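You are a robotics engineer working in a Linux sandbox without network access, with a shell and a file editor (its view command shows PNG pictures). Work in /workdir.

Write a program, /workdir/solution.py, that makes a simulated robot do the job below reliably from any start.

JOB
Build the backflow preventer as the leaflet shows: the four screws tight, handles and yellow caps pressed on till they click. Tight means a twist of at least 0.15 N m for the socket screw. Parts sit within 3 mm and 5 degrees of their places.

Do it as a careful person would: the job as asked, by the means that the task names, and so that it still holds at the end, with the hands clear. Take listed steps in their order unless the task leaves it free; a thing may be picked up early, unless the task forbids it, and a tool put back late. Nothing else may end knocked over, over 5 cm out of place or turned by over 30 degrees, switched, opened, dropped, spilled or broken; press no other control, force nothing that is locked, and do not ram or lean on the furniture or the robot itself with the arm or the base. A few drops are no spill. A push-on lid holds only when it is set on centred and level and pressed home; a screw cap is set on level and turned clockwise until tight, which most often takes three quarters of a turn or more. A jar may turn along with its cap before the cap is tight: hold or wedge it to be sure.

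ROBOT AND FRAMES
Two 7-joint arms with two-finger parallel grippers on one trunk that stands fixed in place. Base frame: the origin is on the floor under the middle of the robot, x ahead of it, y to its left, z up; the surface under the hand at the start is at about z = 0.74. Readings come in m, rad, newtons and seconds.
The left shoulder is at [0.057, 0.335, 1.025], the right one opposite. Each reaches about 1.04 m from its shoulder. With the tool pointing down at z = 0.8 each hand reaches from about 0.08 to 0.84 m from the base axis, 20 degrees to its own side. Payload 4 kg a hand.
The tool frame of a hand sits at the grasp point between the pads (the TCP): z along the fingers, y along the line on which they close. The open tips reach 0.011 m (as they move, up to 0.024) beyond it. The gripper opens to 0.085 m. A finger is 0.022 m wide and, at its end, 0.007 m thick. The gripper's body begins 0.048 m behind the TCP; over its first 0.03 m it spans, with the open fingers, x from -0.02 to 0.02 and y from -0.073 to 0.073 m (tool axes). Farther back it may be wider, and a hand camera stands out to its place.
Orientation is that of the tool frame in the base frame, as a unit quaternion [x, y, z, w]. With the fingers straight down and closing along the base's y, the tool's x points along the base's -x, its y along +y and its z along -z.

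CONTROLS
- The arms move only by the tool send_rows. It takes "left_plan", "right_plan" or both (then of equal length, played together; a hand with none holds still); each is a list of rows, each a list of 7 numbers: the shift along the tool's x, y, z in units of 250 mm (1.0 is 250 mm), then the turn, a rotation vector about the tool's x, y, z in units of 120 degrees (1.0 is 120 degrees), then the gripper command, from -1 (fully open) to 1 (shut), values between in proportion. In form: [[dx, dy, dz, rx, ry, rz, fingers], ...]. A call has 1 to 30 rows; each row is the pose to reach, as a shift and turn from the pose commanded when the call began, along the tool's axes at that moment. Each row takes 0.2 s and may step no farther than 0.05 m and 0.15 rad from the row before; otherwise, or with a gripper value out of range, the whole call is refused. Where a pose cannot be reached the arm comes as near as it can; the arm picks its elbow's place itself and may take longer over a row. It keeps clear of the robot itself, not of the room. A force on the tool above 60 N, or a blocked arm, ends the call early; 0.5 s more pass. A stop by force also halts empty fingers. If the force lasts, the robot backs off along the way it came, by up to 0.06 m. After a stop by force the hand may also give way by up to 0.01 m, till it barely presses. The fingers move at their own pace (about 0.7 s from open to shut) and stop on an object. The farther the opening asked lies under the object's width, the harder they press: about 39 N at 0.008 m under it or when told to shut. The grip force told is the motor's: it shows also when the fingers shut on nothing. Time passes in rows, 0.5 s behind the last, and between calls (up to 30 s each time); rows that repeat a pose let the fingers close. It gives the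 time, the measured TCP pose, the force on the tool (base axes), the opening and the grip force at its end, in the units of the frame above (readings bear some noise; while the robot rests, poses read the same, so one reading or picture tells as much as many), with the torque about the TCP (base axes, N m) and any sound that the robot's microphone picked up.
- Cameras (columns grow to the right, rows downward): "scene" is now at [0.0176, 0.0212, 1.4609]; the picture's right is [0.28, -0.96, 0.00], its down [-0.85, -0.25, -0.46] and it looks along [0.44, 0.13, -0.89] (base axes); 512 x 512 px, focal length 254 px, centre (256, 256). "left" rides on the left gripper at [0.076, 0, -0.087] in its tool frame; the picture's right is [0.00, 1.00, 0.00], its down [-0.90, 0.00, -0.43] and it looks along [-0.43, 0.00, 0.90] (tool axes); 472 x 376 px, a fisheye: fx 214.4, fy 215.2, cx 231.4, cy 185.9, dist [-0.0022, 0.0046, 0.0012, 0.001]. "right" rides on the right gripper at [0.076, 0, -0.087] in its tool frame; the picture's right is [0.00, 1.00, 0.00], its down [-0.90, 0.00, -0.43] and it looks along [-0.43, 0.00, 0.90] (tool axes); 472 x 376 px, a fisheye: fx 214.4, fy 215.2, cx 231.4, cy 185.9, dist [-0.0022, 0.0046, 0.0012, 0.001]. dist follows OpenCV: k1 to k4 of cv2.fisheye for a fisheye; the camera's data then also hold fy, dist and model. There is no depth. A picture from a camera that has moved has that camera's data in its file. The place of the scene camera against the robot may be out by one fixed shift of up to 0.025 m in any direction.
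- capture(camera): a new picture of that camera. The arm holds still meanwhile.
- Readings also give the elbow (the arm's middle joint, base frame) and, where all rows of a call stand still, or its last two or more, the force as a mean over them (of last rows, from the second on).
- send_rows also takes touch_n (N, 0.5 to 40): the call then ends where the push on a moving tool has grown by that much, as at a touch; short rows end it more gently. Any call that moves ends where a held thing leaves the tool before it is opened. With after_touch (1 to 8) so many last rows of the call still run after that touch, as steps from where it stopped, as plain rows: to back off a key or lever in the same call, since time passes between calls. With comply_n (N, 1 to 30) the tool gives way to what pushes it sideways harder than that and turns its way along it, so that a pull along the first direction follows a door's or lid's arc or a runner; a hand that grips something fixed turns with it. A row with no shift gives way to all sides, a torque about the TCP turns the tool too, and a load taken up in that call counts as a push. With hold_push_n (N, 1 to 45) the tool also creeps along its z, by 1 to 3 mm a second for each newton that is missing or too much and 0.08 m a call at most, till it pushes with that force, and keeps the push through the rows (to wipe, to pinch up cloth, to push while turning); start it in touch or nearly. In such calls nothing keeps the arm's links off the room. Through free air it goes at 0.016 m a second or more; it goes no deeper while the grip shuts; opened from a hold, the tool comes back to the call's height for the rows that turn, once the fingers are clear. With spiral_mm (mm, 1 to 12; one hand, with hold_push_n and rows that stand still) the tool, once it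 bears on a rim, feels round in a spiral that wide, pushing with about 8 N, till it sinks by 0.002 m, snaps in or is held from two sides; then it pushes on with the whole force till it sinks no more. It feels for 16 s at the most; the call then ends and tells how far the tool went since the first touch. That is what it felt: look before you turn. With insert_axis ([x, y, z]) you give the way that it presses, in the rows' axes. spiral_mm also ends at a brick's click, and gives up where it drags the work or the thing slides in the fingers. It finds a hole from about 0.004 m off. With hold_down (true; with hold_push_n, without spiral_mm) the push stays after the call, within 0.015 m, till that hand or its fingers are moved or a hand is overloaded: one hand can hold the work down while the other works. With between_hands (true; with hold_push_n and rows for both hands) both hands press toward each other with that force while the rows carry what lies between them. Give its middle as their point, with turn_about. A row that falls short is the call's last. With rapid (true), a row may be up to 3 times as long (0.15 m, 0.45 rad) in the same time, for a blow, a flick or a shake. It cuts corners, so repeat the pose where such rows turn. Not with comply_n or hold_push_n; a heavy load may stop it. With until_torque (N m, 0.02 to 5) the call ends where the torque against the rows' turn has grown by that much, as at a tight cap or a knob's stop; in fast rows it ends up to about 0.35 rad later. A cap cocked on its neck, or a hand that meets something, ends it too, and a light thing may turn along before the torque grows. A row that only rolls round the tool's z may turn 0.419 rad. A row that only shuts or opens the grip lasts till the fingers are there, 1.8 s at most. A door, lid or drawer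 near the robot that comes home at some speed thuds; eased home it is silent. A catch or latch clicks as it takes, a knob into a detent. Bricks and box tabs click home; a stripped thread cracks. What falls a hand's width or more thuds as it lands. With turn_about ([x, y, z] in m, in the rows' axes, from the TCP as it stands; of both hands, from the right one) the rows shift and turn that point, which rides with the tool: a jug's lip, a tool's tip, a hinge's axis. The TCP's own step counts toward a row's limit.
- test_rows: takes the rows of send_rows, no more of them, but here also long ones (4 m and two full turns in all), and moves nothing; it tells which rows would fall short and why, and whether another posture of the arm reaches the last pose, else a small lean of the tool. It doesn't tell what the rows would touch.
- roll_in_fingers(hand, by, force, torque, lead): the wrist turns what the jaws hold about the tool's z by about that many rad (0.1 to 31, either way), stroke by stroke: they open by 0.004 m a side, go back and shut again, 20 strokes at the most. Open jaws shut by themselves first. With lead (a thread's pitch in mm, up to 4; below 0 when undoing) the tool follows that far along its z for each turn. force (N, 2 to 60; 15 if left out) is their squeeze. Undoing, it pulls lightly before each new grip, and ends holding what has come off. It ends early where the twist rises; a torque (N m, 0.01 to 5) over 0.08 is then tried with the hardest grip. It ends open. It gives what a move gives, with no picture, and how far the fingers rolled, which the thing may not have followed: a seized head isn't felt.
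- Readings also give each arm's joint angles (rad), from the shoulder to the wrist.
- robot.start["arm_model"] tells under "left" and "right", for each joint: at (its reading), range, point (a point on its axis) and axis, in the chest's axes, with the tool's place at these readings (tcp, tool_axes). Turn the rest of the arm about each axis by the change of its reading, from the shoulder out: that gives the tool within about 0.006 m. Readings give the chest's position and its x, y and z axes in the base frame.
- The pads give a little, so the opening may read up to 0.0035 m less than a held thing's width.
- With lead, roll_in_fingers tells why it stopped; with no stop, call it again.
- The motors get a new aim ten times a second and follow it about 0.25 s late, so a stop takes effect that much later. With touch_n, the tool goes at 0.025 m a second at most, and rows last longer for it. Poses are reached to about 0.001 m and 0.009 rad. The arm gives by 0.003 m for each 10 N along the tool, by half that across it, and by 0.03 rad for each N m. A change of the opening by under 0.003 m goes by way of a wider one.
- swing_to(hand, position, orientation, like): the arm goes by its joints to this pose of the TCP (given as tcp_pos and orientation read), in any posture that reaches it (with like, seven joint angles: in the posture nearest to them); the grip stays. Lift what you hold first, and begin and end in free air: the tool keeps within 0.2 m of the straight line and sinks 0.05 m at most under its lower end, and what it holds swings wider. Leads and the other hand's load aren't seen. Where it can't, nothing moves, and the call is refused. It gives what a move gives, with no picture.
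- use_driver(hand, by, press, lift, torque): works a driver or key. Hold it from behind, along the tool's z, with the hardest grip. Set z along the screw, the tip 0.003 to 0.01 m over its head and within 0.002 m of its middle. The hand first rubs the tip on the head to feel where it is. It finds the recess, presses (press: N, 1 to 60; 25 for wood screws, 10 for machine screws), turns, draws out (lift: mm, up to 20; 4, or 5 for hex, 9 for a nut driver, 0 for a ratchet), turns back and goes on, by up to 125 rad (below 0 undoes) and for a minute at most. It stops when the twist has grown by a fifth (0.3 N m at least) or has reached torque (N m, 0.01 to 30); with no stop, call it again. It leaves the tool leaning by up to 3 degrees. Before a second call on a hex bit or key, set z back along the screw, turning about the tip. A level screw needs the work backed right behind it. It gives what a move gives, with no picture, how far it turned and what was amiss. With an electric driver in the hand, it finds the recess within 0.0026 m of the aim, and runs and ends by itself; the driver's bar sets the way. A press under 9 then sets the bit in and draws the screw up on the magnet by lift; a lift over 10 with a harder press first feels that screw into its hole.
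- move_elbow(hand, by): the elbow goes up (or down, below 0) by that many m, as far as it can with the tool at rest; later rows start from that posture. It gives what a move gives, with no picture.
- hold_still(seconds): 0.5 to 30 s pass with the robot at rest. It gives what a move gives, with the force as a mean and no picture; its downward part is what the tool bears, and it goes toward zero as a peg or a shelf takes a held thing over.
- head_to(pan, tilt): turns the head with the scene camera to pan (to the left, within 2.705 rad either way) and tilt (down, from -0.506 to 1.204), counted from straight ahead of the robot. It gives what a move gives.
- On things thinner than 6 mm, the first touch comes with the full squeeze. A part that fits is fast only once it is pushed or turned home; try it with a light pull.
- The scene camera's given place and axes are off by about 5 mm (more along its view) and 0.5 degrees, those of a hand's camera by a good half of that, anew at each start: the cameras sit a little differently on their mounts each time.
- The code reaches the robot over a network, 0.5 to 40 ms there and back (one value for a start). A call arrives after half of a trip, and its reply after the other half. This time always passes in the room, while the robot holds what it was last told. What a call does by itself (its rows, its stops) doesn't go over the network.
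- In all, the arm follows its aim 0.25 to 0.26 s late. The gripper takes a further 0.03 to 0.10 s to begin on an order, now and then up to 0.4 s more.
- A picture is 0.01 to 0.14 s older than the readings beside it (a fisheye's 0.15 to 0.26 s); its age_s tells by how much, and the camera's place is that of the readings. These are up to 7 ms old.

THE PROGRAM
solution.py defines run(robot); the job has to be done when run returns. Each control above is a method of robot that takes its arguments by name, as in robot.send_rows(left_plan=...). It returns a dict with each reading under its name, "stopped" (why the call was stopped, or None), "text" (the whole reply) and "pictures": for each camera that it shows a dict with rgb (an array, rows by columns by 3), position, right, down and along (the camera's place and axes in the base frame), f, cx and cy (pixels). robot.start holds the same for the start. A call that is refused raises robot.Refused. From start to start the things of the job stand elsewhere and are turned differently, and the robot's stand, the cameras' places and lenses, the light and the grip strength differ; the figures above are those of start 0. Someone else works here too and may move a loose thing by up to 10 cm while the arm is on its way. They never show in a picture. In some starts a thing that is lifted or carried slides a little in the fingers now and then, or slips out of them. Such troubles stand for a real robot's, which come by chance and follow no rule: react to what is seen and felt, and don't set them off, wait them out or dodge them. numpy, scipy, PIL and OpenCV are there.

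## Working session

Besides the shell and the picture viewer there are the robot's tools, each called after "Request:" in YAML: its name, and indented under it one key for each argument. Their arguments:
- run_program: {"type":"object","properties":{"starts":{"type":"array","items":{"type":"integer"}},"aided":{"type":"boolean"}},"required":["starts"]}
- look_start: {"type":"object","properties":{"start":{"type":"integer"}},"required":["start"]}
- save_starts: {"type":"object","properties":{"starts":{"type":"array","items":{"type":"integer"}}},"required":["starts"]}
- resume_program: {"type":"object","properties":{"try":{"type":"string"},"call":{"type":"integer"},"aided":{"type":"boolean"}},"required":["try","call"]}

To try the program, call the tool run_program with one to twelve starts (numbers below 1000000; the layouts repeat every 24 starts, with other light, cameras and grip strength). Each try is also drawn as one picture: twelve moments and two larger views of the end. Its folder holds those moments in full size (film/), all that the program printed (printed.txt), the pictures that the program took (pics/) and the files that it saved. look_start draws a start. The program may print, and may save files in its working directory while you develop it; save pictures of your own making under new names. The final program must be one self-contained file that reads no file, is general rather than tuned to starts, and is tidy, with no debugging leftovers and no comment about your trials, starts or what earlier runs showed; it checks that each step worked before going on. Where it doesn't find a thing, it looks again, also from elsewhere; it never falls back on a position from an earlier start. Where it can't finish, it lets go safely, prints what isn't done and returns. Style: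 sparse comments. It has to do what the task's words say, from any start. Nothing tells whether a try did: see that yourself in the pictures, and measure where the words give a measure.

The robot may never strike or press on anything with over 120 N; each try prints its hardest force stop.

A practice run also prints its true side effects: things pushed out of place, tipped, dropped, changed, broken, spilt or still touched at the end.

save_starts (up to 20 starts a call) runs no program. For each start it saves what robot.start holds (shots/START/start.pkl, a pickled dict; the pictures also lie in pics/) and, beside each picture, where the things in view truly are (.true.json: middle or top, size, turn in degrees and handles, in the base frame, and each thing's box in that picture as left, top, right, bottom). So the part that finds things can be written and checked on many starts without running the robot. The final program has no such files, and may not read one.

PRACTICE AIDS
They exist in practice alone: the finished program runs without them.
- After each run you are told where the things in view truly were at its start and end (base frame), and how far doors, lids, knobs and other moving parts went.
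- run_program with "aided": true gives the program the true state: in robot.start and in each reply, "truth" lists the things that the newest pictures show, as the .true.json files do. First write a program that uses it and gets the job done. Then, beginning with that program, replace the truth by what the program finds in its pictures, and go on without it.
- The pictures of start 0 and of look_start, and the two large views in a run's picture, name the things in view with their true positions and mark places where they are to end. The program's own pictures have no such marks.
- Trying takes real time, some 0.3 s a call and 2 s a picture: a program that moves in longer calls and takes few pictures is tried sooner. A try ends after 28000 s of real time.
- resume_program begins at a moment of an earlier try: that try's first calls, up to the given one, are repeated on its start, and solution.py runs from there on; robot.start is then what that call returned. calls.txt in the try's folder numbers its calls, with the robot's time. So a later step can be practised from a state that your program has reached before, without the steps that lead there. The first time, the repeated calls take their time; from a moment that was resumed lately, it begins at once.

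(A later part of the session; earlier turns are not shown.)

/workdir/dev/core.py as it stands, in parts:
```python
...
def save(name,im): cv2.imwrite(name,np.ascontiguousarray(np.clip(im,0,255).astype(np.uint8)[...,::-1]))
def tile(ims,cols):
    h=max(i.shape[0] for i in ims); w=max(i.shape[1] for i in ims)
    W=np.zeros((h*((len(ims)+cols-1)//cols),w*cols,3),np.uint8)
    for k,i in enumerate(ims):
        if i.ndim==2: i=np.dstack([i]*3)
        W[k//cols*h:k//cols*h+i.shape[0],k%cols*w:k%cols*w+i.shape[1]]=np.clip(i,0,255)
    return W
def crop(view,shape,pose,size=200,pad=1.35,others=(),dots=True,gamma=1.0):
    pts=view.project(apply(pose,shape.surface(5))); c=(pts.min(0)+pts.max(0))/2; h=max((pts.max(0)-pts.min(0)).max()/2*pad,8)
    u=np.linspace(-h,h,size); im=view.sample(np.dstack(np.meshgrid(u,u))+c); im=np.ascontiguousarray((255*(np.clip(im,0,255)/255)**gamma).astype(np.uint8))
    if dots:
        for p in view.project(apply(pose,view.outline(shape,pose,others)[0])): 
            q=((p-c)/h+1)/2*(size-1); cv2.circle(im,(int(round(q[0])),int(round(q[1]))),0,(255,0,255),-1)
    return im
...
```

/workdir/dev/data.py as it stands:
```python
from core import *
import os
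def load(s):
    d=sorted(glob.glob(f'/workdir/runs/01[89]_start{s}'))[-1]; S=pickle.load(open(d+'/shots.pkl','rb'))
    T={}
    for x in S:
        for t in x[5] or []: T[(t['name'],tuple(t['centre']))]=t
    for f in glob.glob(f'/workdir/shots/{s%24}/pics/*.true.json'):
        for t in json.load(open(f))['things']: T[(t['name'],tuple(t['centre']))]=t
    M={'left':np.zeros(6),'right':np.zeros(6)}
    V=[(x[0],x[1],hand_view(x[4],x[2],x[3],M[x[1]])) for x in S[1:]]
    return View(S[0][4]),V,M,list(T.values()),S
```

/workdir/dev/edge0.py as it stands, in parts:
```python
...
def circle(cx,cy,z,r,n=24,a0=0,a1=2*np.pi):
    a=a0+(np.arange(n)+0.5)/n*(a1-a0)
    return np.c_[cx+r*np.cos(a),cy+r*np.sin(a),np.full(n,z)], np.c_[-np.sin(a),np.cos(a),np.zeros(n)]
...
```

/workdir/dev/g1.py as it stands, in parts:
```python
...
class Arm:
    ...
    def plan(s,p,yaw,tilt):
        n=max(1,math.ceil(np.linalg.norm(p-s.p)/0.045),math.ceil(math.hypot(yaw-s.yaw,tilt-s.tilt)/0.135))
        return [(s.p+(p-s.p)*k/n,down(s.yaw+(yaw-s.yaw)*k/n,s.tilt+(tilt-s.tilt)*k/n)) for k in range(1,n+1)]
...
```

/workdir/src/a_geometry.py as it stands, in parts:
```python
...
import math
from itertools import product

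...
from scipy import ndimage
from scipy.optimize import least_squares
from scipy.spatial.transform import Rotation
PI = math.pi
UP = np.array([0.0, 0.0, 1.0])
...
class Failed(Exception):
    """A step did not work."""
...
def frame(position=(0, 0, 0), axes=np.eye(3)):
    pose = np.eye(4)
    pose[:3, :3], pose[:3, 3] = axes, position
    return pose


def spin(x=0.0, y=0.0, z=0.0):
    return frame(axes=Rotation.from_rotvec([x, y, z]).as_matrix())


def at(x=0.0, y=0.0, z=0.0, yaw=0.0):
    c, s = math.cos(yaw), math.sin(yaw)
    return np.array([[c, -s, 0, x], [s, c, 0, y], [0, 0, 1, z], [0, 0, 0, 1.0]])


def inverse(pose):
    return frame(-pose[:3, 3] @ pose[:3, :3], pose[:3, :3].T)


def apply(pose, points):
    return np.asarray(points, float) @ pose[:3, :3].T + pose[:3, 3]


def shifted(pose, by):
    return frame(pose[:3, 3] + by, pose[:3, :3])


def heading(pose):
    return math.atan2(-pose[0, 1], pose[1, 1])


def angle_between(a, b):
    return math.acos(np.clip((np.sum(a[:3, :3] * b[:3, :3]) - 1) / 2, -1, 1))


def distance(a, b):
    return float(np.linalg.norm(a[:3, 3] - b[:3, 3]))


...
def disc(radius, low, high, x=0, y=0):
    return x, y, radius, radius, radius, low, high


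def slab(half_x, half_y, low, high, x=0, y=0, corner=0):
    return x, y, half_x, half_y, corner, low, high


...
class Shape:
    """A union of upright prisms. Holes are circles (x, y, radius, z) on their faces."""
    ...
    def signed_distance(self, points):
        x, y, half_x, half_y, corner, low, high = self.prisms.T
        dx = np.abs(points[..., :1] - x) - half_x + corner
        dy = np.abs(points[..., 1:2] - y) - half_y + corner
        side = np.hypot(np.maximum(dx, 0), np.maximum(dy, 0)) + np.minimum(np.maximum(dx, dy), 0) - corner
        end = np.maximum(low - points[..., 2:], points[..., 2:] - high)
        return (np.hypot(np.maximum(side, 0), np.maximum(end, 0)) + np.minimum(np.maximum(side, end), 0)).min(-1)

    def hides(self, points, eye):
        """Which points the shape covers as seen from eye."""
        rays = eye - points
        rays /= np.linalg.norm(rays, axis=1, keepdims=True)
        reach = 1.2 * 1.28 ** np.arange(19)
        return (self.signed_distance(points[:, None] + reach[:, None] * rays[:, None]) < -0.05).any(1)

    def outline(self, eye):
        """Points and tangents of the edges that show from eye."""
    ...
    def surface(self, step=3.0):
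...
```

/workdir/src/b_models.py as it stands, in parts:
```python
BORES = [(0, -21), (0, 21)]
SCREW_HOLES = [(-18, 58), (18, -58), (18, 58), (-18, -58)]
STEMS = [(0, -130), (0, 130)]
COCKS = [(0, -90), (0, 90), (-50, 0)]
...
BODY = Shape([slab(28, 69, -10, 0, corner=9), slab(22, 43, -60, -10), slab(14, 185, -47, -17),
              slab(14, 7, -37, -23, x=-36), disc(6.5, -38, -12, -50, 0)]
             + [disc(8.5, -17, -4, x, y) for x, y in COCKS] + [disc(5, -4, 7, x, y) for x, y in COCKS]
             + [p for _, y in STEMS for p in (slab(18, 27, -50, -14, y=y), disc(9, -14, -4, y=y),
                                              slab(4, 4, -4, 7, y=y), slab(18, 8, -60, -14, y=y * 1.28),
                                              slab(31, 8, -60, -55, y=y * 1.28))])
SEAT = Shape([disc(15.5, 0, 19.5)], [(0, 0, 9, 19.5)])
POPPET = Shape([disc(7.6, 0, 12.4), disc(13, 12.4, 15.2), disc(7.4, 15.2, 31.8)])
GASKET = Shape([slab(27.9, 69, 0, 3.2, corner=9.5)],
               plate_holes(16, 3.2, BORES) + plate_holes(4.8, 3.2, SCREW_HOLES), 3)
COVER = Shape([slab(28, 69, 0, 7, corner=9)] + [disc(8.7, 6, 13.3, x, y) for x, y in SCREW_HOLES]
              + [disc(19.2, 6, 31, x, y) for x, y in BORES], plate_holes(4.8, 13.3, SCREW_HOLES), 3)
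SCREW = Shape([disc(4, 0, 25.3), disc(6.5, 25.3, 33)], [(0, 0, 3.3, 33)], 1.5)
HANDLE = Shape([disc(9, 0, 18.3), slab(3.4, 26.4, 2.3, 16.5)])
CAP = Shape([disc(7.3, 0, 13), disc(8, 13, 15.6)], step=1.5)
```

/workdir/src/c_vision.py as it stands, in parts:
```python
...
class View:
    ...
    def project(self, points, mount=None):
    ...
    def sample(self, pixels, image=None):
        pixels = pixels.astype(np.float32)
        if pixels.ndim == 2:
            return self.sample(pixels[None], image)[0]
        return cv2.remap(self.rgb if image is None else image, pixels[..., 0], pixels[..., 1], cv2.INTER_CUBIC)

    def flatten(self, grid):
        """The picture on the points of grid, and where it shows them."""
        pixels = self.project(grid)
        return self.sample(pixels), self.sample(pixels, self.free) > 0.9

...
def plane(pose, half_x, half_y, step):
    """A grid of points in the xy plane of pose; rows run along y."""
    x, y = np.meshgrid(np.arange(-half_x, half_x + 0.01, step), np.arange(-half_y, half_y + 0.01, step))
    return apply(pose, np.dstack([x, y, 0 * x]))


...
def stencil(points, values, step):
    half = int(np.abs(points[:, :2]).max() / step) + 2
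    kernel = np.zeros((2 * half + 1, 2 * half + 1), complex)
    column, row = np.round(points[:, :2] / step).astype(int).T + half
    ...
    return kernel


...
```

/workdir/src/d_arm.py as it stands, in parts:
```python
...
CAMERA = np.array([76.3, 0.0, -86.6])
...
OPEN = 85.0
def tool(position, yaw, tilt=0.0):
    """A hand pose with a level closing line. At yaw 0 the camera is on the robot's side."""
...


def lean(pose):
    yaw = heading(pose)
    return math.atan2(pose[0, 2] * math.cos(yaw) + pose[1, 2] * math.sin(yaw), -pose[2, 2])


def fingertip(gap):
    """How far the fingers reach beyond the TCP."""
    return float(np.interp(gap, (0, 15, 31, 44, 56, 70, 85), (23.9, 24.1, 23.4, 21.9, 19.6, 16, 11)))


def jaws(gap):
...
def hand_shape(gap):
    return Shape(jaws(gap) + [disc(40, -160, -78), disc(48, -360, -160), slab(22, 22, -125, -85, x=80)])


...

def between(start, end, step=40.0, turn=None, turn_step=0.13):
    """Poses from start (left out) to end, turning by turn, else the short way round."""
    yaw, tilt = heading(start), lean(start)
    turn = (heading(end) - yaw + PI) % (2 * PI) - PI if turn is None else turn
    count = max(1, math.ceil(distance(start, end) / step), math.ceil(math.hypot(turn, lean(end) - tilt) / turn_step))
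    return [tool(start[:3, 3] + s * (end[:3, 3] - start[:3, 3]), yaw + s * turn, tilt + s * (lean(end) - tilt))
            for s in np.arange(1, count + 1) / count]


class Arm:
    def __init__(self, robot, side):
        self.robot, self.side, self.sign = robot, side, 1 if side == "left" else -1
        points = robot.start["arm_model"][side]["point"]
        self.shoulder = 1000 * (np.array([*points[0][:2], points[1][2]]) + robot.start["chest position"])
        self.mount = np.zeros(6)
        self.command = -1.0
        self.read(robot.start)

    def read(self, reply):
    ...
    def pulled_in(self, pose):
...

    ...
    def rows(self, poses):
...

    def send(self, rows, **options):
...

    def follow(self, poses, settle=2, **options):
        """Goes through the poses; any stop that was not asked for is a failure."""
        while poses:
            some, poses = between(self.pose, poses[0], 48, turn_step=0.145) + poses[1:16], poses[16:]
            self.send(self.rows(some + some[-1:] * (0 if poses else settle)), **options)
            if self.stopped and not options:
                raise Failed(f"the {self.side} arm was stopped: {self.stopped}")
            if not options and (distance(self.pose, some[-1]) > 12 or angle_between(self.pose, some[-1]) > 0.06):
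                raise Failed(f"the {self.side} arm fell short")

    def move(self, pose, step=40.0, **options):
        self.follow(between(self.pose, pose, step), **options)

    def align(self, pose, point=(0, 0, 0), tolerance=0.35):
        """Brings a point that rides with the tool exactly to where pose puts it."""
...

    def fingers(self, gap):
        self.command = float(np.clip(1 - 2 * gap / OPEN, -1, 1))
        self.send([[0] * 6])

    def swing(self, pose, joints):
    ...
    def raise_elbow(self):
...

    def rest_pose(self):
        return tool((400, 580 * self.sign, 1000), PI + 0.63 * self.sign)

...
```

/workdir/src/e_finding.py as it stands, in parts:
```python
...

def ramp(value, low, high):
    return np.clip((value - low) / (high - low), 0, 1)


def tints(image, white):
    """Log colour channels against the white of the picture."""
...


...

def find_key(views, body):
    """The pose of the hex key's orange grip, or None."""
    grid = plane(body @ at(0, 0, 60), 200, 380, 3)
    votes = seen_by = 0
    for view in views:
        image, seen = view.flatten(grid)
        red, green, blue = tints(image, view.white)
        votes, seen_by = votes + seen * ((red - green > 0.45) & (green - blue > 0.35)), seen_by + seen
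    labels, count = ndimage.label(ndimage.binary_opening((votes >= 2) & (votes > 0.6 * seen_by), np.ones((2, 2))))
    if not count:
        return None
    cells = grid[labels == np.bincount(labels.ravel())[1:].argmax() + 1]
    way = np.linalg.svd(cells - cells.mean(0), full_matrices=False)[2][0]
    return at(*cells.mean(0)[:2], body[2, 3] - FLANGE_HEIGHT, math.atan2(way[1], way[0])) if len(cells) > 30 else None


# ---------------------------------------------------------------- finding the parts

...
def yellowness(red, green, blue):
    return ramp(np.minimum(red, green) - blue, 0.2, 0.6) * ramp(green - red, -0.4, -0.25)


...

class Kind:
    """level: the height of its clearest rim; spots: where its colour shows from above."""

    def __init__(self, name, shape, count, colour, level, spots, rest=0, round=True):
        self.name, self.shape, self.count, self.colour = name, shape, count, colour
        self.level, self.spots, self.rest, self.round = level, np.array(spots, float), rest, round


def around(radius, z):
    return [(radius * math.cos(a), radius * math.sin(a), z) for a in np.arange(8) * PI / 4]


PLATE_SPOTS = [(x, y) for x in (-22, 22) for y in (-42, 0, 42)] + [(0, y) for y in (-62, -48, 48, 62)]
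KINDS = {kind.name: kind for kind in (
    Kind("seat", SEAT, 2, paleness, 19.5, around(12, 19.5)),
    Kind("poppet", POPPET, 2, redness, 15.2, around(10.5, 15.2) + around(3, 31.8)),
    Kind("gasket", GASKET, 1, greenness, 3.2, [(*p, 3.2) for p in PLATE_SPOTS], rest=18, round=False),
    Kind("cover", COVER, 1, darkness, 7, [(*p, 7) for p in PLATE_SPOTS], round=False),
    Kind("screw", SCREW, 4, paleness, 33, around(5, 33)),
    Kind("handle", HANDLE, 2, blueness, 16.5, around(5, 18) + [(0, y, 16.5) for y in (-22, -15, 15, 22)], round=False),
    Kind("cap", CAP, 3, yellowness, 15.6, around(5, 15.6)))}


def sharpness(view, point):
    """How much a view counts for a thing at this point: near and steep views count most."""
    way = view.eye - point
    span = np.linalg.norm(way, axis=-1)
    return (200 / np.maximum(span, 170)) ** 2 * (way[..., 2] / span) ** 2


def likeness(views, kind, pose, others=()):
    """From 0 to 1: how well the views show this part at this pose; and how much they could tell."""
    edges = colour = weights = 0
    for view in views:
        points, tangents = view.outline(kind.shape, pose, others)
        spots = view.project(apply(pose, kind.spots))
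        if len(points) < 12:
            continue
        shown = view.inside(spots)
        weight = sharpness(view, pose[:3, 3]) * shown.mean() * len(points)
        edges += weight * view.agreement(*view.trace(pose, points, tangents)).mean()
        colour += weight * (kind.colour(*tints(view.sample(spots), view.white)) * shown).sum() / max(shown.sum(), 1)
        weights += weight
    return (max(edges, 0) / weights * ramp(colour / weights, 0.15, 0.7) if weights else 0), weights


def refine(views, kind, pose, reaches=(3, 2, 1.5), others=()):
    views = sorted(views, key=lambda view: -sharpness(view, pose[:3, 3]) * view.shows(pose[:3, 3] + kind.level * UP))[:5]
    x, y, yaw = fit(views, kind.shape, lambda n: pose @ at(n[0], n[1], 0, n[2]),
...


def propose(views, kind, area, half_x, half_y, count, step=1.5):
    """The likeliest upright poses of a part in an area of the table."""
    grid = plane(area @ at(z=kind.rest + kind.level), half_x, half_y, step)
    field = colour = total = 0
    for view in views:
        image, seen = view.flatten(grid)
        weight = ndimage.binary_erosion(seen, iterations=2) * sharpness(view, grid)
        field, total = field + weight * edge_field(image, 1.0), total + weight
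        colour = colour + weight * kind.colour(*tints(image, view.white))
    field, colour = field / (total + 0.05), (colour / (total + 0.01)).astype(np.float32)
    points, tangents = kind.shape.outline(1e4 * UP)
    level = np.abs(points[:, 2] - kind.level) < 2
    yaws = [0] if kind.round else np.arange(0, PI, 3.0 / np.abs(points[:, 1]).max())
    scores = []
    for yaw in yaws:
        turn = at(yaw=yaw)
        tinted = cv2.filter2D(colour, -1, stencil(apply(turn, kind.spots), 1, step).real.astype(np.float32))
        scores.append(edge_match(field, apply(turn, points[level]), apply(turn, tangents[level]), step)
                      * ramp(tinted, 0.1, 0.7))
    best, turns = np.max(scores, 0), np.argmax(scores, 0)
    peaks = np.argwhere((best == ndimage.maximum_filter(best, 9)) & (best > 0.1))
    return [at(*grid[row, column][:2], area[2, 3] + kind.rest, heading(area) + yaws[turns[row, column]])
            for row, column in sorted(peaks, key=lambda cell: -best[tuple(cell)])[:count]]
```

```bash
cd /workdir; sed -n 60,121p dev/lib0.py | cut -c1-200; cat dev/e12.py | cut -c1-200; cut -c1-260 runs/015_start0/printed.txt
```

```text
    return min(c,key=lambda t:np.linalg.norm(np.array(t['centre'][:2])-near[:2])) if c else None
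LOG=[]
def shot(a,name):
    rep=a.look(); LOG.append((name,a.side,a.p.copy(),a.R.copy(),rep['pictures'][a.side],rep.get('truth'),a.gap)); pickle.dump(LOG,open('log.pkl','wb')); return rep
def pick(a,c,ztip,width,yaw,opening=None,sq=0.009,up=0.87):
    R=down(yaw); opening=opening or width+0.014
    a.go([a.p[0],a.p[1],max(a.p[2],up)])
    a.go([c[0],c[1],up],R,grip=1-2*opening/0.085)
    z=ztip+tip(width)
    a.go([c[0],c[1],z+0.025],R); a.go([c[0],c[1],z],R,step=0.01); k=fine(a,[c[0],c[1],z],R)
    a.fingers(max(0,width-sq)); off=np.array([c[0],c[1],z])-a.p
    print('pick',k,off*1000,'gap',a.gap,a.rep[a.side+'_grip_force'],a.F)
    a.go([c[0],c[1],up],R)
    return a.R.T@off
def spiral(a,push,mm=3):
    p0=a.p.copy(); t0=a.rep['time']
    rep=a.send([[0]*6+[a.grip]]*2,hold_push_n=push,spiral_mm=mm)
    print('spiral',(a.p-p0)*1000,a.p*1000,a.F,'t %.1f'%(rep['time']-t0),extra(rep)); return rep
def touch(a,d,n=3,step=0.002):
    rep=a.go(a.p+[0,0,-d],step=step,touch_n=n); print('touch',a.p*1000,a.F,a.T,extra(rep)[:200]); return rep
B=np.array([0.4951,0.141,0.8])

def relax(a):
    for k in range(4):
        a.read(a.r.hold_still(seconds=0.5)); F=np.array(a.rep[a.side+'_mean force'])
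        if np.linalg.norm(F)<1.8: break
        a.send([list(a.R.T@(F*[0.00015,0.00015,0.0003])/0.25)+[0,0,0,a.grip]])
    print('  relax',k,a.p*1000,F)
def release(a,gap,up=0.03):
    relax(a); p=a.p.copy(); a.fingers(gap); d=a.p-p
    a.go(a.p+[0,0,up],step=0.006); print('  release',d*1000,(a.p-p)*1000)
def show(a,name,t):
    x=tr(shot(a,name),name,t); print('  ',name,a.p*1000,x and (x['centre'],x['yaw'],x['tilt'],x['foot_top_z']))
def touch(a,d,n=3,step=0.002):
    rep=a.go(a.p+[0,0,-d],step=step,touch_n=n); print('  touch',a.p*1000,a.F,a.T,(rep['stopped'] or '')[:20],rep.get('sound'),extra(rep).split('got')[-1]); return rep

def grab(a,name,c,ztip,width,yaw,tilt=0.0,opening=None,up=0.87,useyaw=False):
    c=np.array(c); opening=opening or width+0.014
    while True:
        R=down(yaw,tilt)
        a.go([a.p[0],a.p[1],max(a.p[2],up)])
        T=lambda c:np.array([c[0],c[1],ztip])-R[:,2]*tip(width)
        a.go([*T(c)[:2],up],R,grip=1-2*opening/0.085); a.go(T(c)+[0,0,0.04],R)
        t=tr(a.look(),name,c); n=np.array(t['centre'][:2])
        if np.linalg.norm(n-c)<0.003: break
        print('MOVED',name,t); c=n
        if useyaw: yaw=math.radians(t['yaw']%180)
    a.go(T(c),R,step=0.01); k=fine(a,T(c),R)
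    a.fingers(max(0,width-0.009)); print('grab',name,k,(T(c)-a.p)*1000,a.gap,a.rep[a.side+'_grip_force'])
    r=a.go([a.p[0],a.p[1],up],R)
    if r['stopped']: print('LIFT',extra(r))
    return c
def carry(a,p,R,up=0.87):
    r=a.go([p[0],p[1],up],R)
    if r['stopped']: print('CARRY',a.p,a.gap,extra(r))
    a.go(p,R); fine(a,p,R)
    return a.gap

def roll(a,ang,dz=0,rate=0.4,**kw):
    n=max(1,math.ceil(abs(ang)/rate))
    return a.send([[0,0,dz*k/n/0.25,0,0,ang*k/n/math.radians(120),a.grip] for k in range(1,n+1)],**kw)
def yaw_of(a): return math.atan2(-a.R[1,0],-a.R[0,0])
def run(robot):
    L, Rr = Arm(robot, 'left'), Arm(robot, 'right')
    L.grip=0.9; t=B+[-0.018,0.058,0]
    def sy():
        x=tr(L.rep,'socket screw',t); return x and (x['yaw'],x['foot_top_z'])
    L.fingers(0.02)
    z=L.p[2]
    for k in range(14):
        roll(L,(-1.8-L.q[6]))
        fine(L,[t[0],t[1],z],down(yaw_of(L)),tol=0.0007,n=2)
        L.fingers(0.0); y0=yaw_of(L)
        r=roll(L,4.2,4.2/6.283*0.00125,until_torque=0.1)
        z=max(z-4.2/6.283*0.00125,0.842)
        print(k,L.p*1000,L.T,'%.2f'%((y0-yaw_of(L))%6.283),sy())
        L.fingers(0.02)
        if r['stopped']: break
    show(L,'socket screw',t)
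    roll(L,(-1.0-L.q[6])); fine(L,[t[0],t[1],0.842],down(yaw_of(L)))
    for tq in (0.15,0.2,0.25,0.3,0.4):
        t0=L.rep['time']
        rep=L.read(robot.roll_in_fingers(hand='left',by=6,force=40,torque=tq,lead=1.25)); print(tq,L.p*1000,L.q[6],L.gap,'%.1f'%(rep['time']-t0),extra(rep)); show(L,'socket screw',t)
    L.grip=0.5
    L.go(L.p+[0,0,0.05],step=0.01); L.go([0.45,0.2,0.93],down(0.3))
    grab(L,'tee hex key',(0.498,0.356),0.848,0.016,math.radians(-2),up=0.99); L.fingers(0)
    shot(L,'key'); print(tr(L.rep,'tee hex key',t),L.p)
    R=down(1.5); carry(L,[t[0],t[1],0.825+0.005+0.098+tip(0.016)],R,0.99); show(L,'tee hex key',t)
    for tq in (0.15,0.25,0.4,0.7):
        t0=L.rep['time']
        rep=L.read(robot.use_driver(hand='left',by=3,press=10,lift=5,torque=tq)); print(tq,L.p*1000,L.q[6],L.T,'%.1f'%(rep['time']-t0),extra(rep)); show(L,'socket screw',t); show(L,'tee hex key',t)
        R=down(yaw_of(L)); p=[t[0],t[1],0.825+0.005+0.098+tip(0.016)]; L.go(L.p+[0,0,0.008]); L.go(p,R); fine(L,p,R)
0 [476.9 198.  848.9] [-0.18  0.01  0.01] 4.21 (-3.0, [0.798, 0.831])
1 [476.7 197.9 848.2] [ 0.   -0.06  0.01] 4.20 (119.0, [0.798, 0.831])
2 [476.8 198.3 847.3] [-0.03 -0.07 -0.02] 4.21 (-121.0, [0.797, 0.83])
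3 [476.5 198.5 847.7] [ 0.01 -0.03 -0.03] 4.20 (3.0, [0.796, 0.829])
4 [476.9 198.4 844. ] [ 0.   -0.03  0.  ] 4.20 (122.0, [0.795, 0.828])
5 [476.4 198.3 844.6] [ 0.05 -0.01 -0.01] 4.20 (-119.0, [0.794, 0.827])
6 [476.7 198.5 842.3] [ 0.02 -0.09 -0.02] 4.20 (0.0, [0.793, 0.826])
7 [477.1 198.  841.4] [ 0.02 -0.05 -0.04] 4.20 (119.0, [0.793, 0.826])
8 [476.2 198.3 842.6] [-0.02  0.01 -0.04] 3.85 (-98.0, [0.792, 0.825])
   socket screw [476.1 198.3 842.4] ([0.477, 0.198, 0.808], -98.0, 0, [0.792, 0.825])
0.15 [477.  198.2 844. ] 0.716 0.0184 11.9 fingers rolled: 0.035 | strokes: 2 | stopped: the twist at the wrist rose to the torque asked for
   socket screw [477.  198.2 844. ] ([0.477, 0.198, 0.808], -102.0, 0, [0.792, 0.825])
0.2 [477.  198.1 844.2] 0.838 0.0184 11.4 fingers rolled: 0.017 | strokes: 2 | stopped: the twist at the wrist rose to the torque asked for
   socket screw [477.  198.1 844.2] ([0.477, 0.198, 0.808], -111.0, 0, [0.792, 0.825])
0.25 [476.8 198.2 844.2] 0.925 0.0187 11.7 fingers rolled: 0.035 | strokes: 2 | stopped: the twist at the wrist rose to the torque asked for
   socket screw [476.8 198.2 844.2] ([0.477, 0.198, 0.808], -115.0, 0, [0.792, 0.825])
0.3 [477.  198.1 845.3] 1.133 0.0187 45.3 fingers rolled: 3.7 | strokes: 7 | stopped: the twist at the wrist rose to the torque asked for
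   socket screw [477.  198.1 845.3] ([0.477, 0.198, 0.808], -118.0, 0, [0.792, 0.825])
0.4 [477.  198.1 846.3] 0.827 0.0181 33.9 fingers rolled: 6.004 | strokes: 4
   socket screw [477.  198.1 846.3] ([0.477, 0.198, 0.808], -120.0, 0, [0.792, 0.825])
grab tee hex key 4 [-0.2   0.2   0.06] 0.0162 29.4
{'name': 'tee hex key', 'centre': [0.497, 0.355, 0.927], 'size': [0.096, 0.016, 0.116], 'yaw': -2.0, 'tilt': 0, 'foot_top_z': [0.869, 0.985]} [0.5  0.35 0.99]
   tee hex key [477.  199.2 952.1] ([0.477, 0.2, 0.884], 86.0, 1, [0.825, 0.942])
0.15 [475.5 204.2 951.6] -1.714 [0.   0.01 0.  ] 62.9 turned: 0.0 | stopped: the bit has found no recess
   socket screw [475.5 204.2 951.6] ([0.477, -0.086, 0.756], 16.0, 0, [0.74, 0.773])
   tee hex key [475.5 204.2 951.6] ([0.474, 0.205, 0.884], -86.0, 1, [0.825, 0.942])
0.25 [478.9 197.9 946. ] -1.047 [-0.02  0.07  0.  ] 13.1 turned: 0.087 | stopped: the twist has grown
   socket screw [478.9 197.9 946. ] ([0.477, -0.086, 0.756], 16.0, 0, [0.74, 0.773])
   tee hex key [478.9 197.9 946. ] ([0.478, 0.198, 0.878], -129.0, 1, [0.819, 0.937])
0.4 [476.6 197.3 946. ] -0.974 [-0.02 -0.01  0.01] 9.9 turned: 0.0 | stopped: the twist has grown
   socket screw [476.6 197.3 946. ] ([0.477, -0.086, 0.756], 16.0, 0, [0.74, 0.773])
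   tee hex key [476.6 197.3 946. ] ([0.477, 0.198, 0.878], -135.0, 0, [0.82, 0.936])
0.7 [476.1 198.1 945.5] -0.888 [ 0.12 -0.04  0.03] 9.8 turned: 0.07 | stopped: the grip bears no more twist
   socket screw [476.1 198.1 945.5] ([0.477, -0.086, 0.756], 16.0, 0, [0.74, 0.773])
   tee hex key [476.1 198.1 945.5] ([0.477, 0.198, 0.878], -141.0, 0, [0.82, 0.936])
```

```bash
cd /workdir; cat > dev/t19.py <<'E'
from data import *
C=pickle.load(open('v/cal24.pkl','rb'))
seen={}
for s in range(12):
    sc,V,M,T,S=load(s); b=C[s][0]
    for t in T:
        if t['name'] in ('check seat','check poppet','cover gasket','domed cover','socket screw','wing handle','test cap'): continue
        p=apply(inverse(b),np.array(t['centre'])*1000)
        seen.setdefault(t['name'],[]).append((s,int(p[0]),int(p[1]),t['size'],t['foot_top_z']))
for k,v in seen.items(): print(k,len(v),v[0][3],v[0][4],[x[:3] for x in v][:14])
ims=[]
for s in (1,6,10):
    sc,V,M,T,S=load(s); b,MM=C[s][:2]
    for k in M: M[k][:]=MM[k]
    grid=plane(b@at(-80,-40,-60,PI/2),430,260,1.7)[::-1,::-1][::-1]
    acc=0;ws=0
    for n,sd,v in V:
        if n in('near','mid','back','front'):
            im,seen_=v.flatten(grid); w=(seen_*sharpness(v,grid)**4)[...,None]; acc=acc+w*im; ws=ws+w
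    ims.append(acc/(ws+1e-12))
save('v/a.png',tile(ims,3))
E
python3 dev/t19.py
```

```text
Traceback (most recent call last):
  File "/workdir/dev/t19.py", line 9, in <module>
    seen.setdefault(t['name'],[]).append((s,int(p[0]),int(p[1]),t['size'],t['foot_top_z']))
                                                                ~^^^^^^^^
KeyError: 'size'
```

View /workdir/v/a.png

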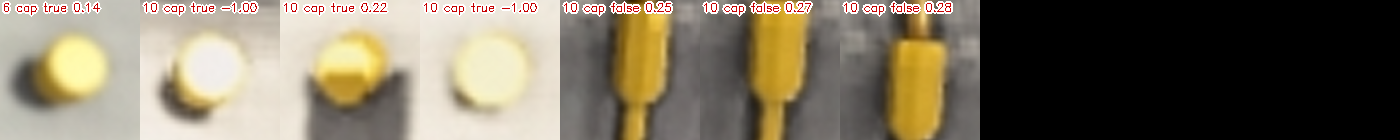

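```bash
cd /workdir; sed -i "s/t\['size'\],t\['foot_top_z'\]/t.get('size'),t.get('foot_top_z')/" dev/t19.py; python3 dev/t19.py | cut -c1-330
```

```text
tee hex key 11 [0.096, 0.016, 0.116] [0.75, 0.866] [(0, 3, 215), (1, -5, 223), (2, 13, 237), (3, 16, 252), (4, 53, 270), (5, -31, 224), (7, -34, 272), (8, 61, 234), (9, -6, 233), (10, -11, 220), (11, 55, 259)]
gasket rest 12 [0.11, 0.04, 0.018] [0.74, 0.758] [(0, -140, 167), (1, -112, 207), (2, -114, 233), (3, -119, 202), (4, -94, 225), (5, -124, 199), (6, -134, 204), (7, -137, 128), (8, -134, 200), (9, -124, 200), (10, -129, 131), (11, -119, 228)]
screw block 12 [0.144, 0.04, 0.026] [0.74, 0.766] [(0, -115, -185), (1, -114, -185), (2, -114, -185), (3, -114, -184), (4, -115, -184), (5, -114, -185), (6, -114, -185), (7, -114, -184), (8, -114, -185), (9, -115, -185), (10, -114, -185), (11, -115, -185)]
yellow drip tube 10 None None [(0, -183, -323), (1, -183, -324), (2, -182, -324), (3, -182, -323), (4, -183, -323), (5, -181, -324), (6, -183, -324), (7, -182, -323), (8, -182, -324), (11, -183, -324)]
blue plug 7 [0.014, 0.014, 0.041] [0.74, 0.754] [(1, -83, -576), (2, -83, -576), (3, -82, -575), (4, -83, -575), (6, -83, -576), (8, -82, -575), (10, -82, -576)]
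green plug 2 [0.014, 0.014, 0.041] [0.74, 0.754] [(1, -83, -532), (5, -82, -532)]
backflow leaflet 9 [0.42, 0.193, 0.265] [0.74, 1.005] [(1, 229, 0), (2, 227, -8), (3, 190, 84), (4, 210, -25), (5, 218, 42), (6, 154, -46), (8, 182, -47), (9, 239, 15), (11, 207, -31)]
green drip tube 4 None None [(2, -182, -508), (5, -181, -508), (9, -182, -508), (11, -182, -508)]
red drip tube 1 None None [(2, -182, -416)]
key block 3 [0.09, 0.054, 0.042] [0.74, 0.782] [(2, 13, 237), (5, -31, 224), (9, -6, 233)]
yellow plug 3 [0.014, 0.014, 0.041] [0.74, 0.754] [(5, -82, -300), (7, -83, -347), (9, -83, -300)]
```

View /workdir/v/a.png

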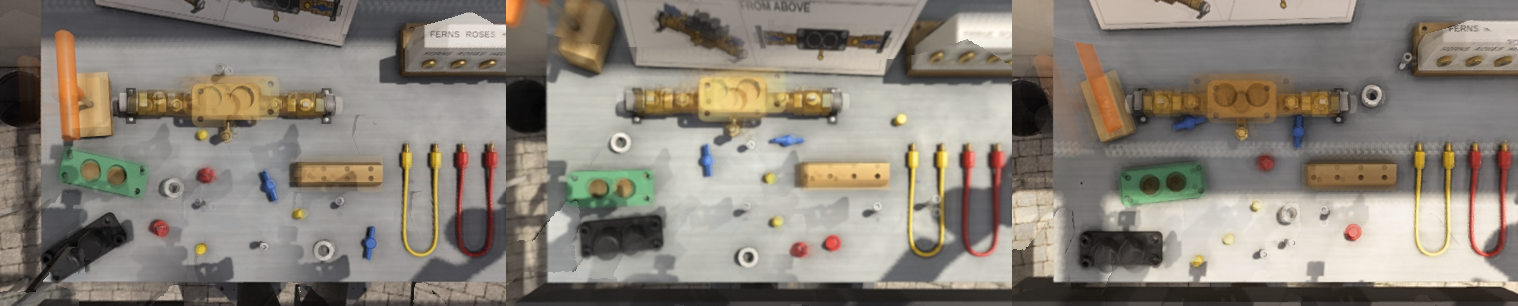

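```bash
cd /workdir; cat > dev/t20.py <<'E'
from data import *
sc,V,M,T,S=load(0)
st=pickle.load(open('shots/0/start.pkl','rb')); print(st['arm_model']['left']['range'])
ims=[]
for (n,sd,v),x in zip(V,S[1:]):
    if n=='hand':
        ims.append(crop(v,Shape(jaws(x[7])+[disc(40,-160,-78),slab(22,22,-125,-85,x=80)]),x[6],400,1.4,dots=False,gamma=0.6))
        sh=hand_shape(x[7]); pts=v.project(apply(x[6],Shape(jaws(x[7])+[disc(40,-160,-78),slab(22,22,-125,-85,x=80)]).surface(5))); c=(pts.min(0)+pts.max(0))/2; h=(pts.max(0)-pts.min(0)).max()/2*1.4
        for p in v.project(apply(x[6],sh.outline(apply(inverse(x[6]),v.eye))[0]))[::2]:
            q=((p-c)/h+1)/2*399; cv2.circle(ims[-1],(int(q[0]),int(q[1])),0,(255,0,255),-1)
save('v/a.png',tile(ims,2))
E
python3 dev/t20.py
```

```text
[[-3.05433, 3.05433], [-2.19911, 2.19911], [-3.05433, 3.05433], [0.03491, 2.53073], [-3.05433, 3.05433], [-2.04204, 2.04204], [-3.05433, 3.05433]]
```

View /workdir/v/a.png

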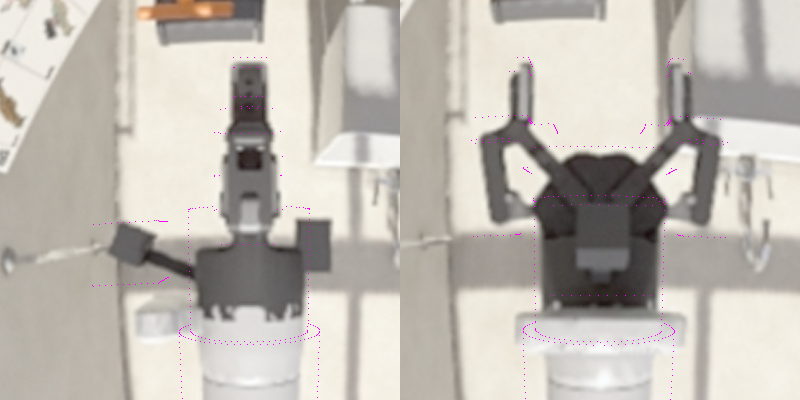

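```bash
cd /workdir; python3 - <<'E'
import re
p='src/d_arm.py'; s=open(p).read()
s=s.replace('''    return Shape(jaws(gap) + [disc(40, -160, -78), disc(48, -360, -160), slab(22, 22, -125, -85, x=80)])
''','''    return Shape(jaws(gap) + [disc(40, -160, -78), disc(48, -360, -160), slab(30, 15, -135, -83, x=67),
                              slab(14, 22, -122, -83, x=-43), slab(15, 44, -170, -140, x=63)])
''')
a=s.index('def between('); b=s.index('class Arm:')
s=s[:a]+'''def between(start, end, step=40.0, turn=None, turn_step=0.13):
    """Poses from start (left out) to end, turning about the vertical by turn, else the short way round."""
    turn = wrapped(heading(end) - heading(start)) if turn is None else turn
    rest = Rotation.from_matrix((inverse(start) @ at(yaw=-turn) @ end)[:3, :3]).as_rotvec()
    count = max(1, math.ceil(distance(start, end) / step), math.ceil(math.hypot(turn, *rest) / turn_step))
    return [frame(start[:3, 3] + s * (end - start)[:3, 3], (at(yaw=s * turn) @ start @ spin(*s * rest))[:3, :3])
            for s in np.arange(1, count + 1) / count]


'''+s[b:]
a=s.index('def lean('); b=s.index('def fingertip(')
s=s[:a]+s[b:]
a=s.index('    def follow('); b=s.index('    def move(')
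s=s[:a]+'''    def follow(self, poses, settle=2, **options):
        """Goes through the poses; any stop that was not asked for is a failure."""
        poses = [p for a, b in zip([self.pose] + poses, poses) for p in between(a, b, 46, turn_step=0.14)]
        while poses:
            some, poses = between(self.pose, poses[0], 48, turn_step=0.145) + poses[1:20], poses[20:]
            self.send(self.rows(some + some[-1:] * (0 if poses else settle)), **options)
            if self.stopped and not options:
                raise Failed(f"the {self.side} arm was stopped: {self.stopped}")
            if self.stopped:
                return
            if distance(self.pose, some[-1]) > 12 or angle_between(self.pose, some[-1]) > 0.06:
                raise Failed(f"the {self.side} arm fell short")

'''+s[b:]
s=s.replace('''    def fingers(self, gap):
        self.command = float(np.clip(1 - 2 * gap / OPEN, -1, 1))
        self.send([[0] * 6])
''','''    def across(self, goal):
        """The direct way to goal within reach, turning the way round that suits the wrist."""
        short = wrapped(heading(goal) - heading(self.pose))
        ways = [[self.pulled_in(pose) for pose in between(self.pose, goal, turn=turn)]
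                for turn in (short, short - math.copysign(2 * PI, short))]
        return max(ways, key=lambda way: min(0.45, *map(self.spare_turn, way)))

    def glide(self, goal):
        self.follow(self.across(self.pulled_in(goal)))
        self.raise_elbow()

    def level(self, height, step=12.0, settle=0):
        """Up or down to this height, as straight as the reach allows."""
        goal = shifted(self.pose, (height - self.pose[2, 3]) * UP)
        self.follow([self.pulled_in(pose) for pose in between(self.pose, goal, step)], settle)

    def aim_fingers(self, gap):
        self.command = float(np.clip(1 - 2 * gap / OPEN, -1, 1))

    def fingers(self, gap):
        self.aim_fingers(gap)
        self.send([[0] * 6])

    def roll(self, angle, advance=0.0, **options):
        count = math.ceil(abs(angle) / 0.4)
        self.send([[0, 0, s * advance / 250, 0, 0, s * angle / math.radians(120)]
                   for s in np.arange(1, count + 1) / count], **options)

    def relax(self):
        """Gives way until the tool bears next to nothing."""
        for _ in range(3):
            self.read(self.robot.hold_still(seconds=0.5))
            if np.linalg.norm(self.force) < 2.5:
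                return
            self.send(self.rows([shifted(self.pose, self.force * (0.15, 0.15, 0.3))]))
''')
s=s.replace('''    def rest_pose(self):''','''    def azimuth(self, point):
        return math.atan2(point[1] - self.shoulder[1], point[0] - self.shoulder[0])

    def rest_pose(self):''')
open(p,'w').write(s)

p='src/a_geometry.py'; s=open(p).read()
s=s.replace('''def heading(pose):''','''def wrapped(angle):
    return (angle + PI) % (2 * PI) - PI


def heading(pose):''')
s=s.replace('from scipy.optimize import least_squares','from scipy.optimize import least_squares, linear_sum_assignment')
open(p,'w').write(s)

p='src/e_finding.py'; s=open(p).read()
a=s.index('def find_key('); b=s.index('# ---------------------------------------------------------------- finding the parts')
s=s[:a]+'''def find_clutter(views, area):
    """Points above the grey table that look coloured from all sides: blocks, tubes and tools."""
    coloured = [(np.ptp(tints(view.rgb, view.white), axis=0) > 0.38).astype(np.float32) for view in views]
    cloud = []
    for height in range(4, 140, 10):
        grid = plane(area @ at(z=height), *AREA, 4)
        votes = seen_by = 0
        for view, mask in zip(views, coloured):
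            pixels = view.project(grid)
            seen = view.sample(pixels, view.free) > 0.9
            votes, seen_by = votes + seen * (view.sample(pixels, mask) > 0.5), seen_by + seen
        cloud.append(grid[(seen_by >= 3) & (votes >= 0.8 * seen_by)])
    return np.vstack(cloud)


'''+s[b:]
s=s.replace('''def ramp(value''','''AREA = 260, 420


def ramp(value''')
s=s.replace('''    return ramp(np.minimum(red, green) - blue, 0.2, 0.6) * ramp(green - red, -0.4, -0.25)''',
'''    return ramp(np.minimum(red, green) - blue, 0.15, 0.5) * ramp(green - red, -0.4, -0.25)''')
a=s.index('class Kind:'); b=s.index('def sharpness(')
s=s[:a]+'''def around(radius, z):
    return [(radius * math.cos(a), radius * math.sin(a), z) for a in np.arange(8) * PI / 4]


def plate_spots(z):
    return [(x, y, z) for x in (-22, 22) for y in (-42, 0, 42)] + [(0, y, z) for y in (-62, -48, 48, 62)]


@dataclass(eq=False)
class Kind:
    name: str
    shape: Shape
    colour: object
    spots: list         # where its colour shows
    level: float        # height of its clearest rim
    width: float        # between the pads
    tip: float          # height of the fingertips on it
    band: tuple         # the heights that the pads may cover
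    places: list        # on the body
    home: float         # height of its foot there
    entry: float        # lift at which it meets its counterpart
    hover: float        # lift at which it is clear of the body
    rest: float = 0.0   # height of its foot on the bench
    round: bool = True
    clicks: bool = False

    def __post_init__(self):
        self.spots, self.points = np.array(self.spots, float), self.shape.surface()

    def tinted(self, image, white):
        """How much each pixel has this colour; where the picture is burnt out, it may."""
        burnt = ramp(np.minimum(image[..., 0], image[..., 1]), 240, 252)
        return np.maximum(self.colour(*tints(image, white)), (self.colour is yellowness) * 0.6 * burnt)

    def grip(self, tilt):
        """The tool's pose on the upright part, with the pads centred on it."""
        height = max(self.tip, self.band[0] + 11 * abs(math.sin(tilt)))
        tips = tool((0, 0, height), 0, tilt)
        pad = apply(tips, [(x, 0, -z) for x in np.arange(-10.5, 11) for z in np.arange(0.25, 30, 0.5)])
        return shifted(tips, (-pad[pad[:, 2] < self.band[1], 0].mean(), 0, 0)) @ at(z=-fingertip(self.width))


KINDS = {kind.name: kind for kind in (
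    Kind("seat", SEAT, paleness, around(12, 19.5), 19.5, 31, 14, (11.5, 19.5), BORES, -10, 10, 22),
    Kind("poppet", POPPET, redness, around(10.5, 15.2) + around(3, 31.8), 15.2, 14.8, 22, (17.5, 31.8),
         BORES, -2, 11.5, 15),
    Kind("gasket", GASKET, greenness, plate_spots(3.2), 3.2, 55.8, -1.5, (-7, 3.2), [(0, 0)], 0, 9.5, 34,
         rest=18, round=False),
    Kind("cover", COVER, darkness, plate_spots(7), 7, 56, 2, (1.3, 7), [(0, 0)], 3, 8, 31, round=False),
    Kind("screw", SCREW, paleness, around(5, 33), 33, 13, 25.5, (21, 33), SCREW_HOLES, -1, 17.3, 21),
    Kind("handle", HANDLE, blueness, around(5, 18) + [(0, y, 16.5) for y in (-22, -15, 15, 22)], 16.5, 18, 7,
         (2, 18), STEMS, -3, 10, 14, round=False, clicks=True),
    Kind("cap", CAP, yellowness, around(5, 15.6) + around(4, 4)[::2], 15.6, 16, 7, (2, 15.6), COCKS, -3, 10, 14,
         clicks=True))}


@dataclass(eq=False)
class Part:
    kind: Kind
    pose: np.ndarray

    @property
    def points(self):
        return apply(self.pose, self.kind.points)

    def overlaps(self, other):
        return other.kind.shape.signed_distance(apply(inverse(other.pose), self.points)).min() < -1.5


'''+s[b:]
s=s.replace("kind.colour(*tints(view.sample(spots), view.white))","kind.tinted(view.sample(spots), view.white)")
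s=s.replace("weight * kind.colour(*tints(image, view.white))","weight * kind.tinted(image, view.white)")
s=s.replace("stencil(apply(turn, kind.spots), 1, step)","stencil(apply(turn, kind.spots[kind.spots[:, 2] > kind.level - 1]), 1, step)")
s=s.replace('''        tinted = cv2.filter2D(colour, -1, stencil(apply(turn, kind.spots[kind.spots[:, 2] > kind.level - 1]), 1, step).real.astype(np.float32))''',
'''        tinted = cv2.filter2D(colour, -1, stencil(apply(turn, spots), 1, step).real.astype(np.float32))''')
s=s.replace('''    level = np.abs(points[:, 2] - kind.level) < 2
''','''    level, spots = np.abs(points[:, 2] - kind.level) < 2, kind.spots[kind.spots[:, 2] > kind.level - 1]
''')
s+='''

def find_parts(views, area, wanted):
    """The loose parts; wanted tells how many of each kind are left."""
    found = []
    for kind, count in wanted.items():
        for pose in propose(views, kind, area, *AREA, count + 5) if count else ():
            score, pose = refine(views, kind, pose)
            found.append((score, Part(kind, pose)))
    parts = []
    for score, part in sorted(found, key=lambda pair: -pair[0]):
        if score > 0.22 and sum(p.kind is part.kind for p in parts) < wanted[part.kind] \\
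                and not any(part.overlaps(p) or p.overlaps(part) for p in parts):
            parts.append(part)
            log('   found', part.kind.name, '%.2f' % score, part.pose[:3, 3], '%.0f' % np.degrees(heading(part.pose)))  #D
    return parts
'''
open(p,'w').write(s)
p='src/a_geometry.py'; s=open(p).read()
s=s.replace("from itertools import product","from dataclasses import dataclass\nfrom itertools import product")
open(p,'w').write(s)
E
cat > src/f_planning.py <<'E'


# ---------------------------------------------------------------- planning

TILTS = (0, -0.15, 0.15, -0.3, 0.3, -0.45, 0.45, -0.6, 0.6)
LOOK_BACK = 50.0


class Surroundings:
    """Points to keep clear of near a place: those of known things, and those that only may be taken."""

    def __init__(self, known, clutter, centre):
        self.clouds = [cloud[np.linalg.norm(cloud[:, :2] - centre[:2], axis=1) < 230] for cloud in (known, clutter)]

    def clearances(self, shape, pose, limit=7.0):
        x, y, half_x, half_y, _, low, high = shape.prisms.T
        least = np.array([(x - half_x).min(), (y - half_y).min(), low.min()]) - limit
        most = np.array([(x + half_x).max(), (y + half_y).max(), high.max()]) + limit
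        found = []
        for cloud in self.clouds:
            local = apply(inverse(pose), cloud)
            found.append(shape.signed_distance(local[((local > least) & (local < most)).all(1)]).min(initial=limit))
        return found

    def cost(self, shape, poses):
        worst = 0
        for pose in poses:
            known, clutter = self.clearances(shape, pose)
            worst = max(worst, (7 - known) ** 2 / 8 + min((7 - clutter) ** 2 / 12, 15) if known > 0.3 else math.inf)
            if worst == math.inf:
                break
        return worst


def posture_cost(arm, poses):
    reach = min(map(arm.spare_reach, poses))
    turn = min(map(arm.spare_turn, poses)) if reach > 0 else 0
    if turn < 0.55:
        return math.inf
    twist = abs(wrapped(heading(poses[0]) - arm.azimuth(poses[0][:3, 3]) - PI))
    return 4 * max(1.1 - turn, 0) + max(20 - reach, 0) / 10 + 0.3 * twist


def yaws_for(kind):
    return np.arange(24) * PI / 12 if kind.round else (PI / 2, -PI / 2)


def way_out(grasp):
    """From a grasp back along the fingers, then up."""
    back = [grasp @ at(z=-step) for step in (0, 12, 28, LOOK_BACK)]
    return back + [shifted(back[-1], height * UP) for height in (30, 60)]


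def grasps(arms, part, body, surroundings):
    """For each arm and tilt: the cost and the tool's pose of the best grasp."""
    kind, best = part.kind, {}
    hand = hand_shape(kind.width + 14)
    for tilt in TILTS:
        grip = kind.grip(tilt)
        for yaw in yaws_for(kind):
            grasp = part.pose @ at(yaw=yaw) @ grip
            way = way_out(grasp)
            costs = {arm: posture_cost(arm, [grasp, way[3]]) for arm in arms}
            if all(cost >= best.get((arm, tilt), (math.inf,))[0] for arm, cost in costs.items()):
                continue
            eye = apply(inverse(body) @ way[3], CAMERA)
            near = surroundings.cost(hand, way) + 8 * BODY.hides(apply(inverse(body) @ part.pose, kind.spots), eye).mean()
            if near < math.inf:
                near += 0.3 * surroundings.cost(kind.shape, [pose @ inverse(grasp) @ part.pose for pose in way[1:]])
            for arm, cost in costs.items():
                if cost + near < best.get((arm, tilt), (math.inf,))[0]:
                    best[arm, tilt] = cost + near, grasp
    return best


def releases(arms, kind, target, surroundings):
    """For each arm and tilt: the cost and the tool's pose of the best way to set a part on target."""
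    best = {}
    hand = hand_shape(kind.width + 7)
    for tilt in TILTS:
        grip = kind.grip(tilt)
        for yaw in yaws_for(kind):
            release = target @ at(yaw=yaw) @ grip
            way = [shifted(release, lift * UP) for lift in (0, kind.hover + 8, 70)]
            costs = {arm: posture_cost(arm, way[:2]) for arm in arms}
            if all(cost >= best.get((arm, tilt), (math.inf,))[0] for arm, cost in costs.items()):
                continue
            near = surroundings.cost(hand, way)
            for arm, cost in costs.items():
                if cost + near < best.get((arm, tilt), (math.inf,))[0]:
                    best[arm, tilt] = cost + near, release
    return best


@dataclass
class Plan:
    cost: float
    arm: Arm = None
    grasp: np.ndarray = None
    release: np.ndarray = None


def combine(picks, puts, current):
    plans = [Plan(picks[key][0] + puts[key][0] + 7 * abs(key[1]) + (key[0] is not current), key[0],
                  picks[key][1], puts[key][1]) for key in picks if key in puts]
    return min(plans, key=lambda plan: plan.cost, default=Plan(1e6))
E
cat > dev/t21.py <<'E'
# planner on the true layouts
from data import *
def log(*a): pass
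NAMES={'check seat':'seat','check poppet':'poppet','cover gasket':'gasket','domed cover':'cover','socket screw':'screw','wing handle':'handle','test cap':'cap'}
class R:
    def __init__(s,st): s.start=st
def layout(s):
    T={}
    for f in glob.glob(f'/workdir/shots/{s}/pics/*.true.json'):
        for t in json.load(open(f))['things']: T[(t['name'],tuple(t['centre']))]=t
    return list(T.values())
for s in range(24):
    T=layout(s); print(s,len([t for t in T if t['name'] in NAMES]),[(t['centre'],t['yaw']) for t in T if t['name']=='screw block'],end='; ')
E
python3 dev/t21.py
```

```text
0 15 []; 1 14 [([0.43, -0.095, 0.753], -90.0)]; 2 13 [([0.63, -0.195, 0.753], -90.0)]; 3 15 [([0.48, -0.095, 0.753], -90.0)]; 4 15 []; 5 14 []; 6 15 []; 7 15 []; 8 15 [([0.43, -0.145, 0.753], -90.0)]; 9 15 []; 10 15 []; 11 15 []; 12 15 [([0.53, -0.095, 0.753], -90.0)]; 13 15 [([0.48, -0.145, 0.753], -90.0)]; 14 15 []; 15 15 []; 16 14 [([0.53, -0.045, 0.753], -90.0)]; 17 15 []; 18 15 []; 19 15 []; 20 13 []; 21 15 []; 22 15 []; 23 13 []; 
```

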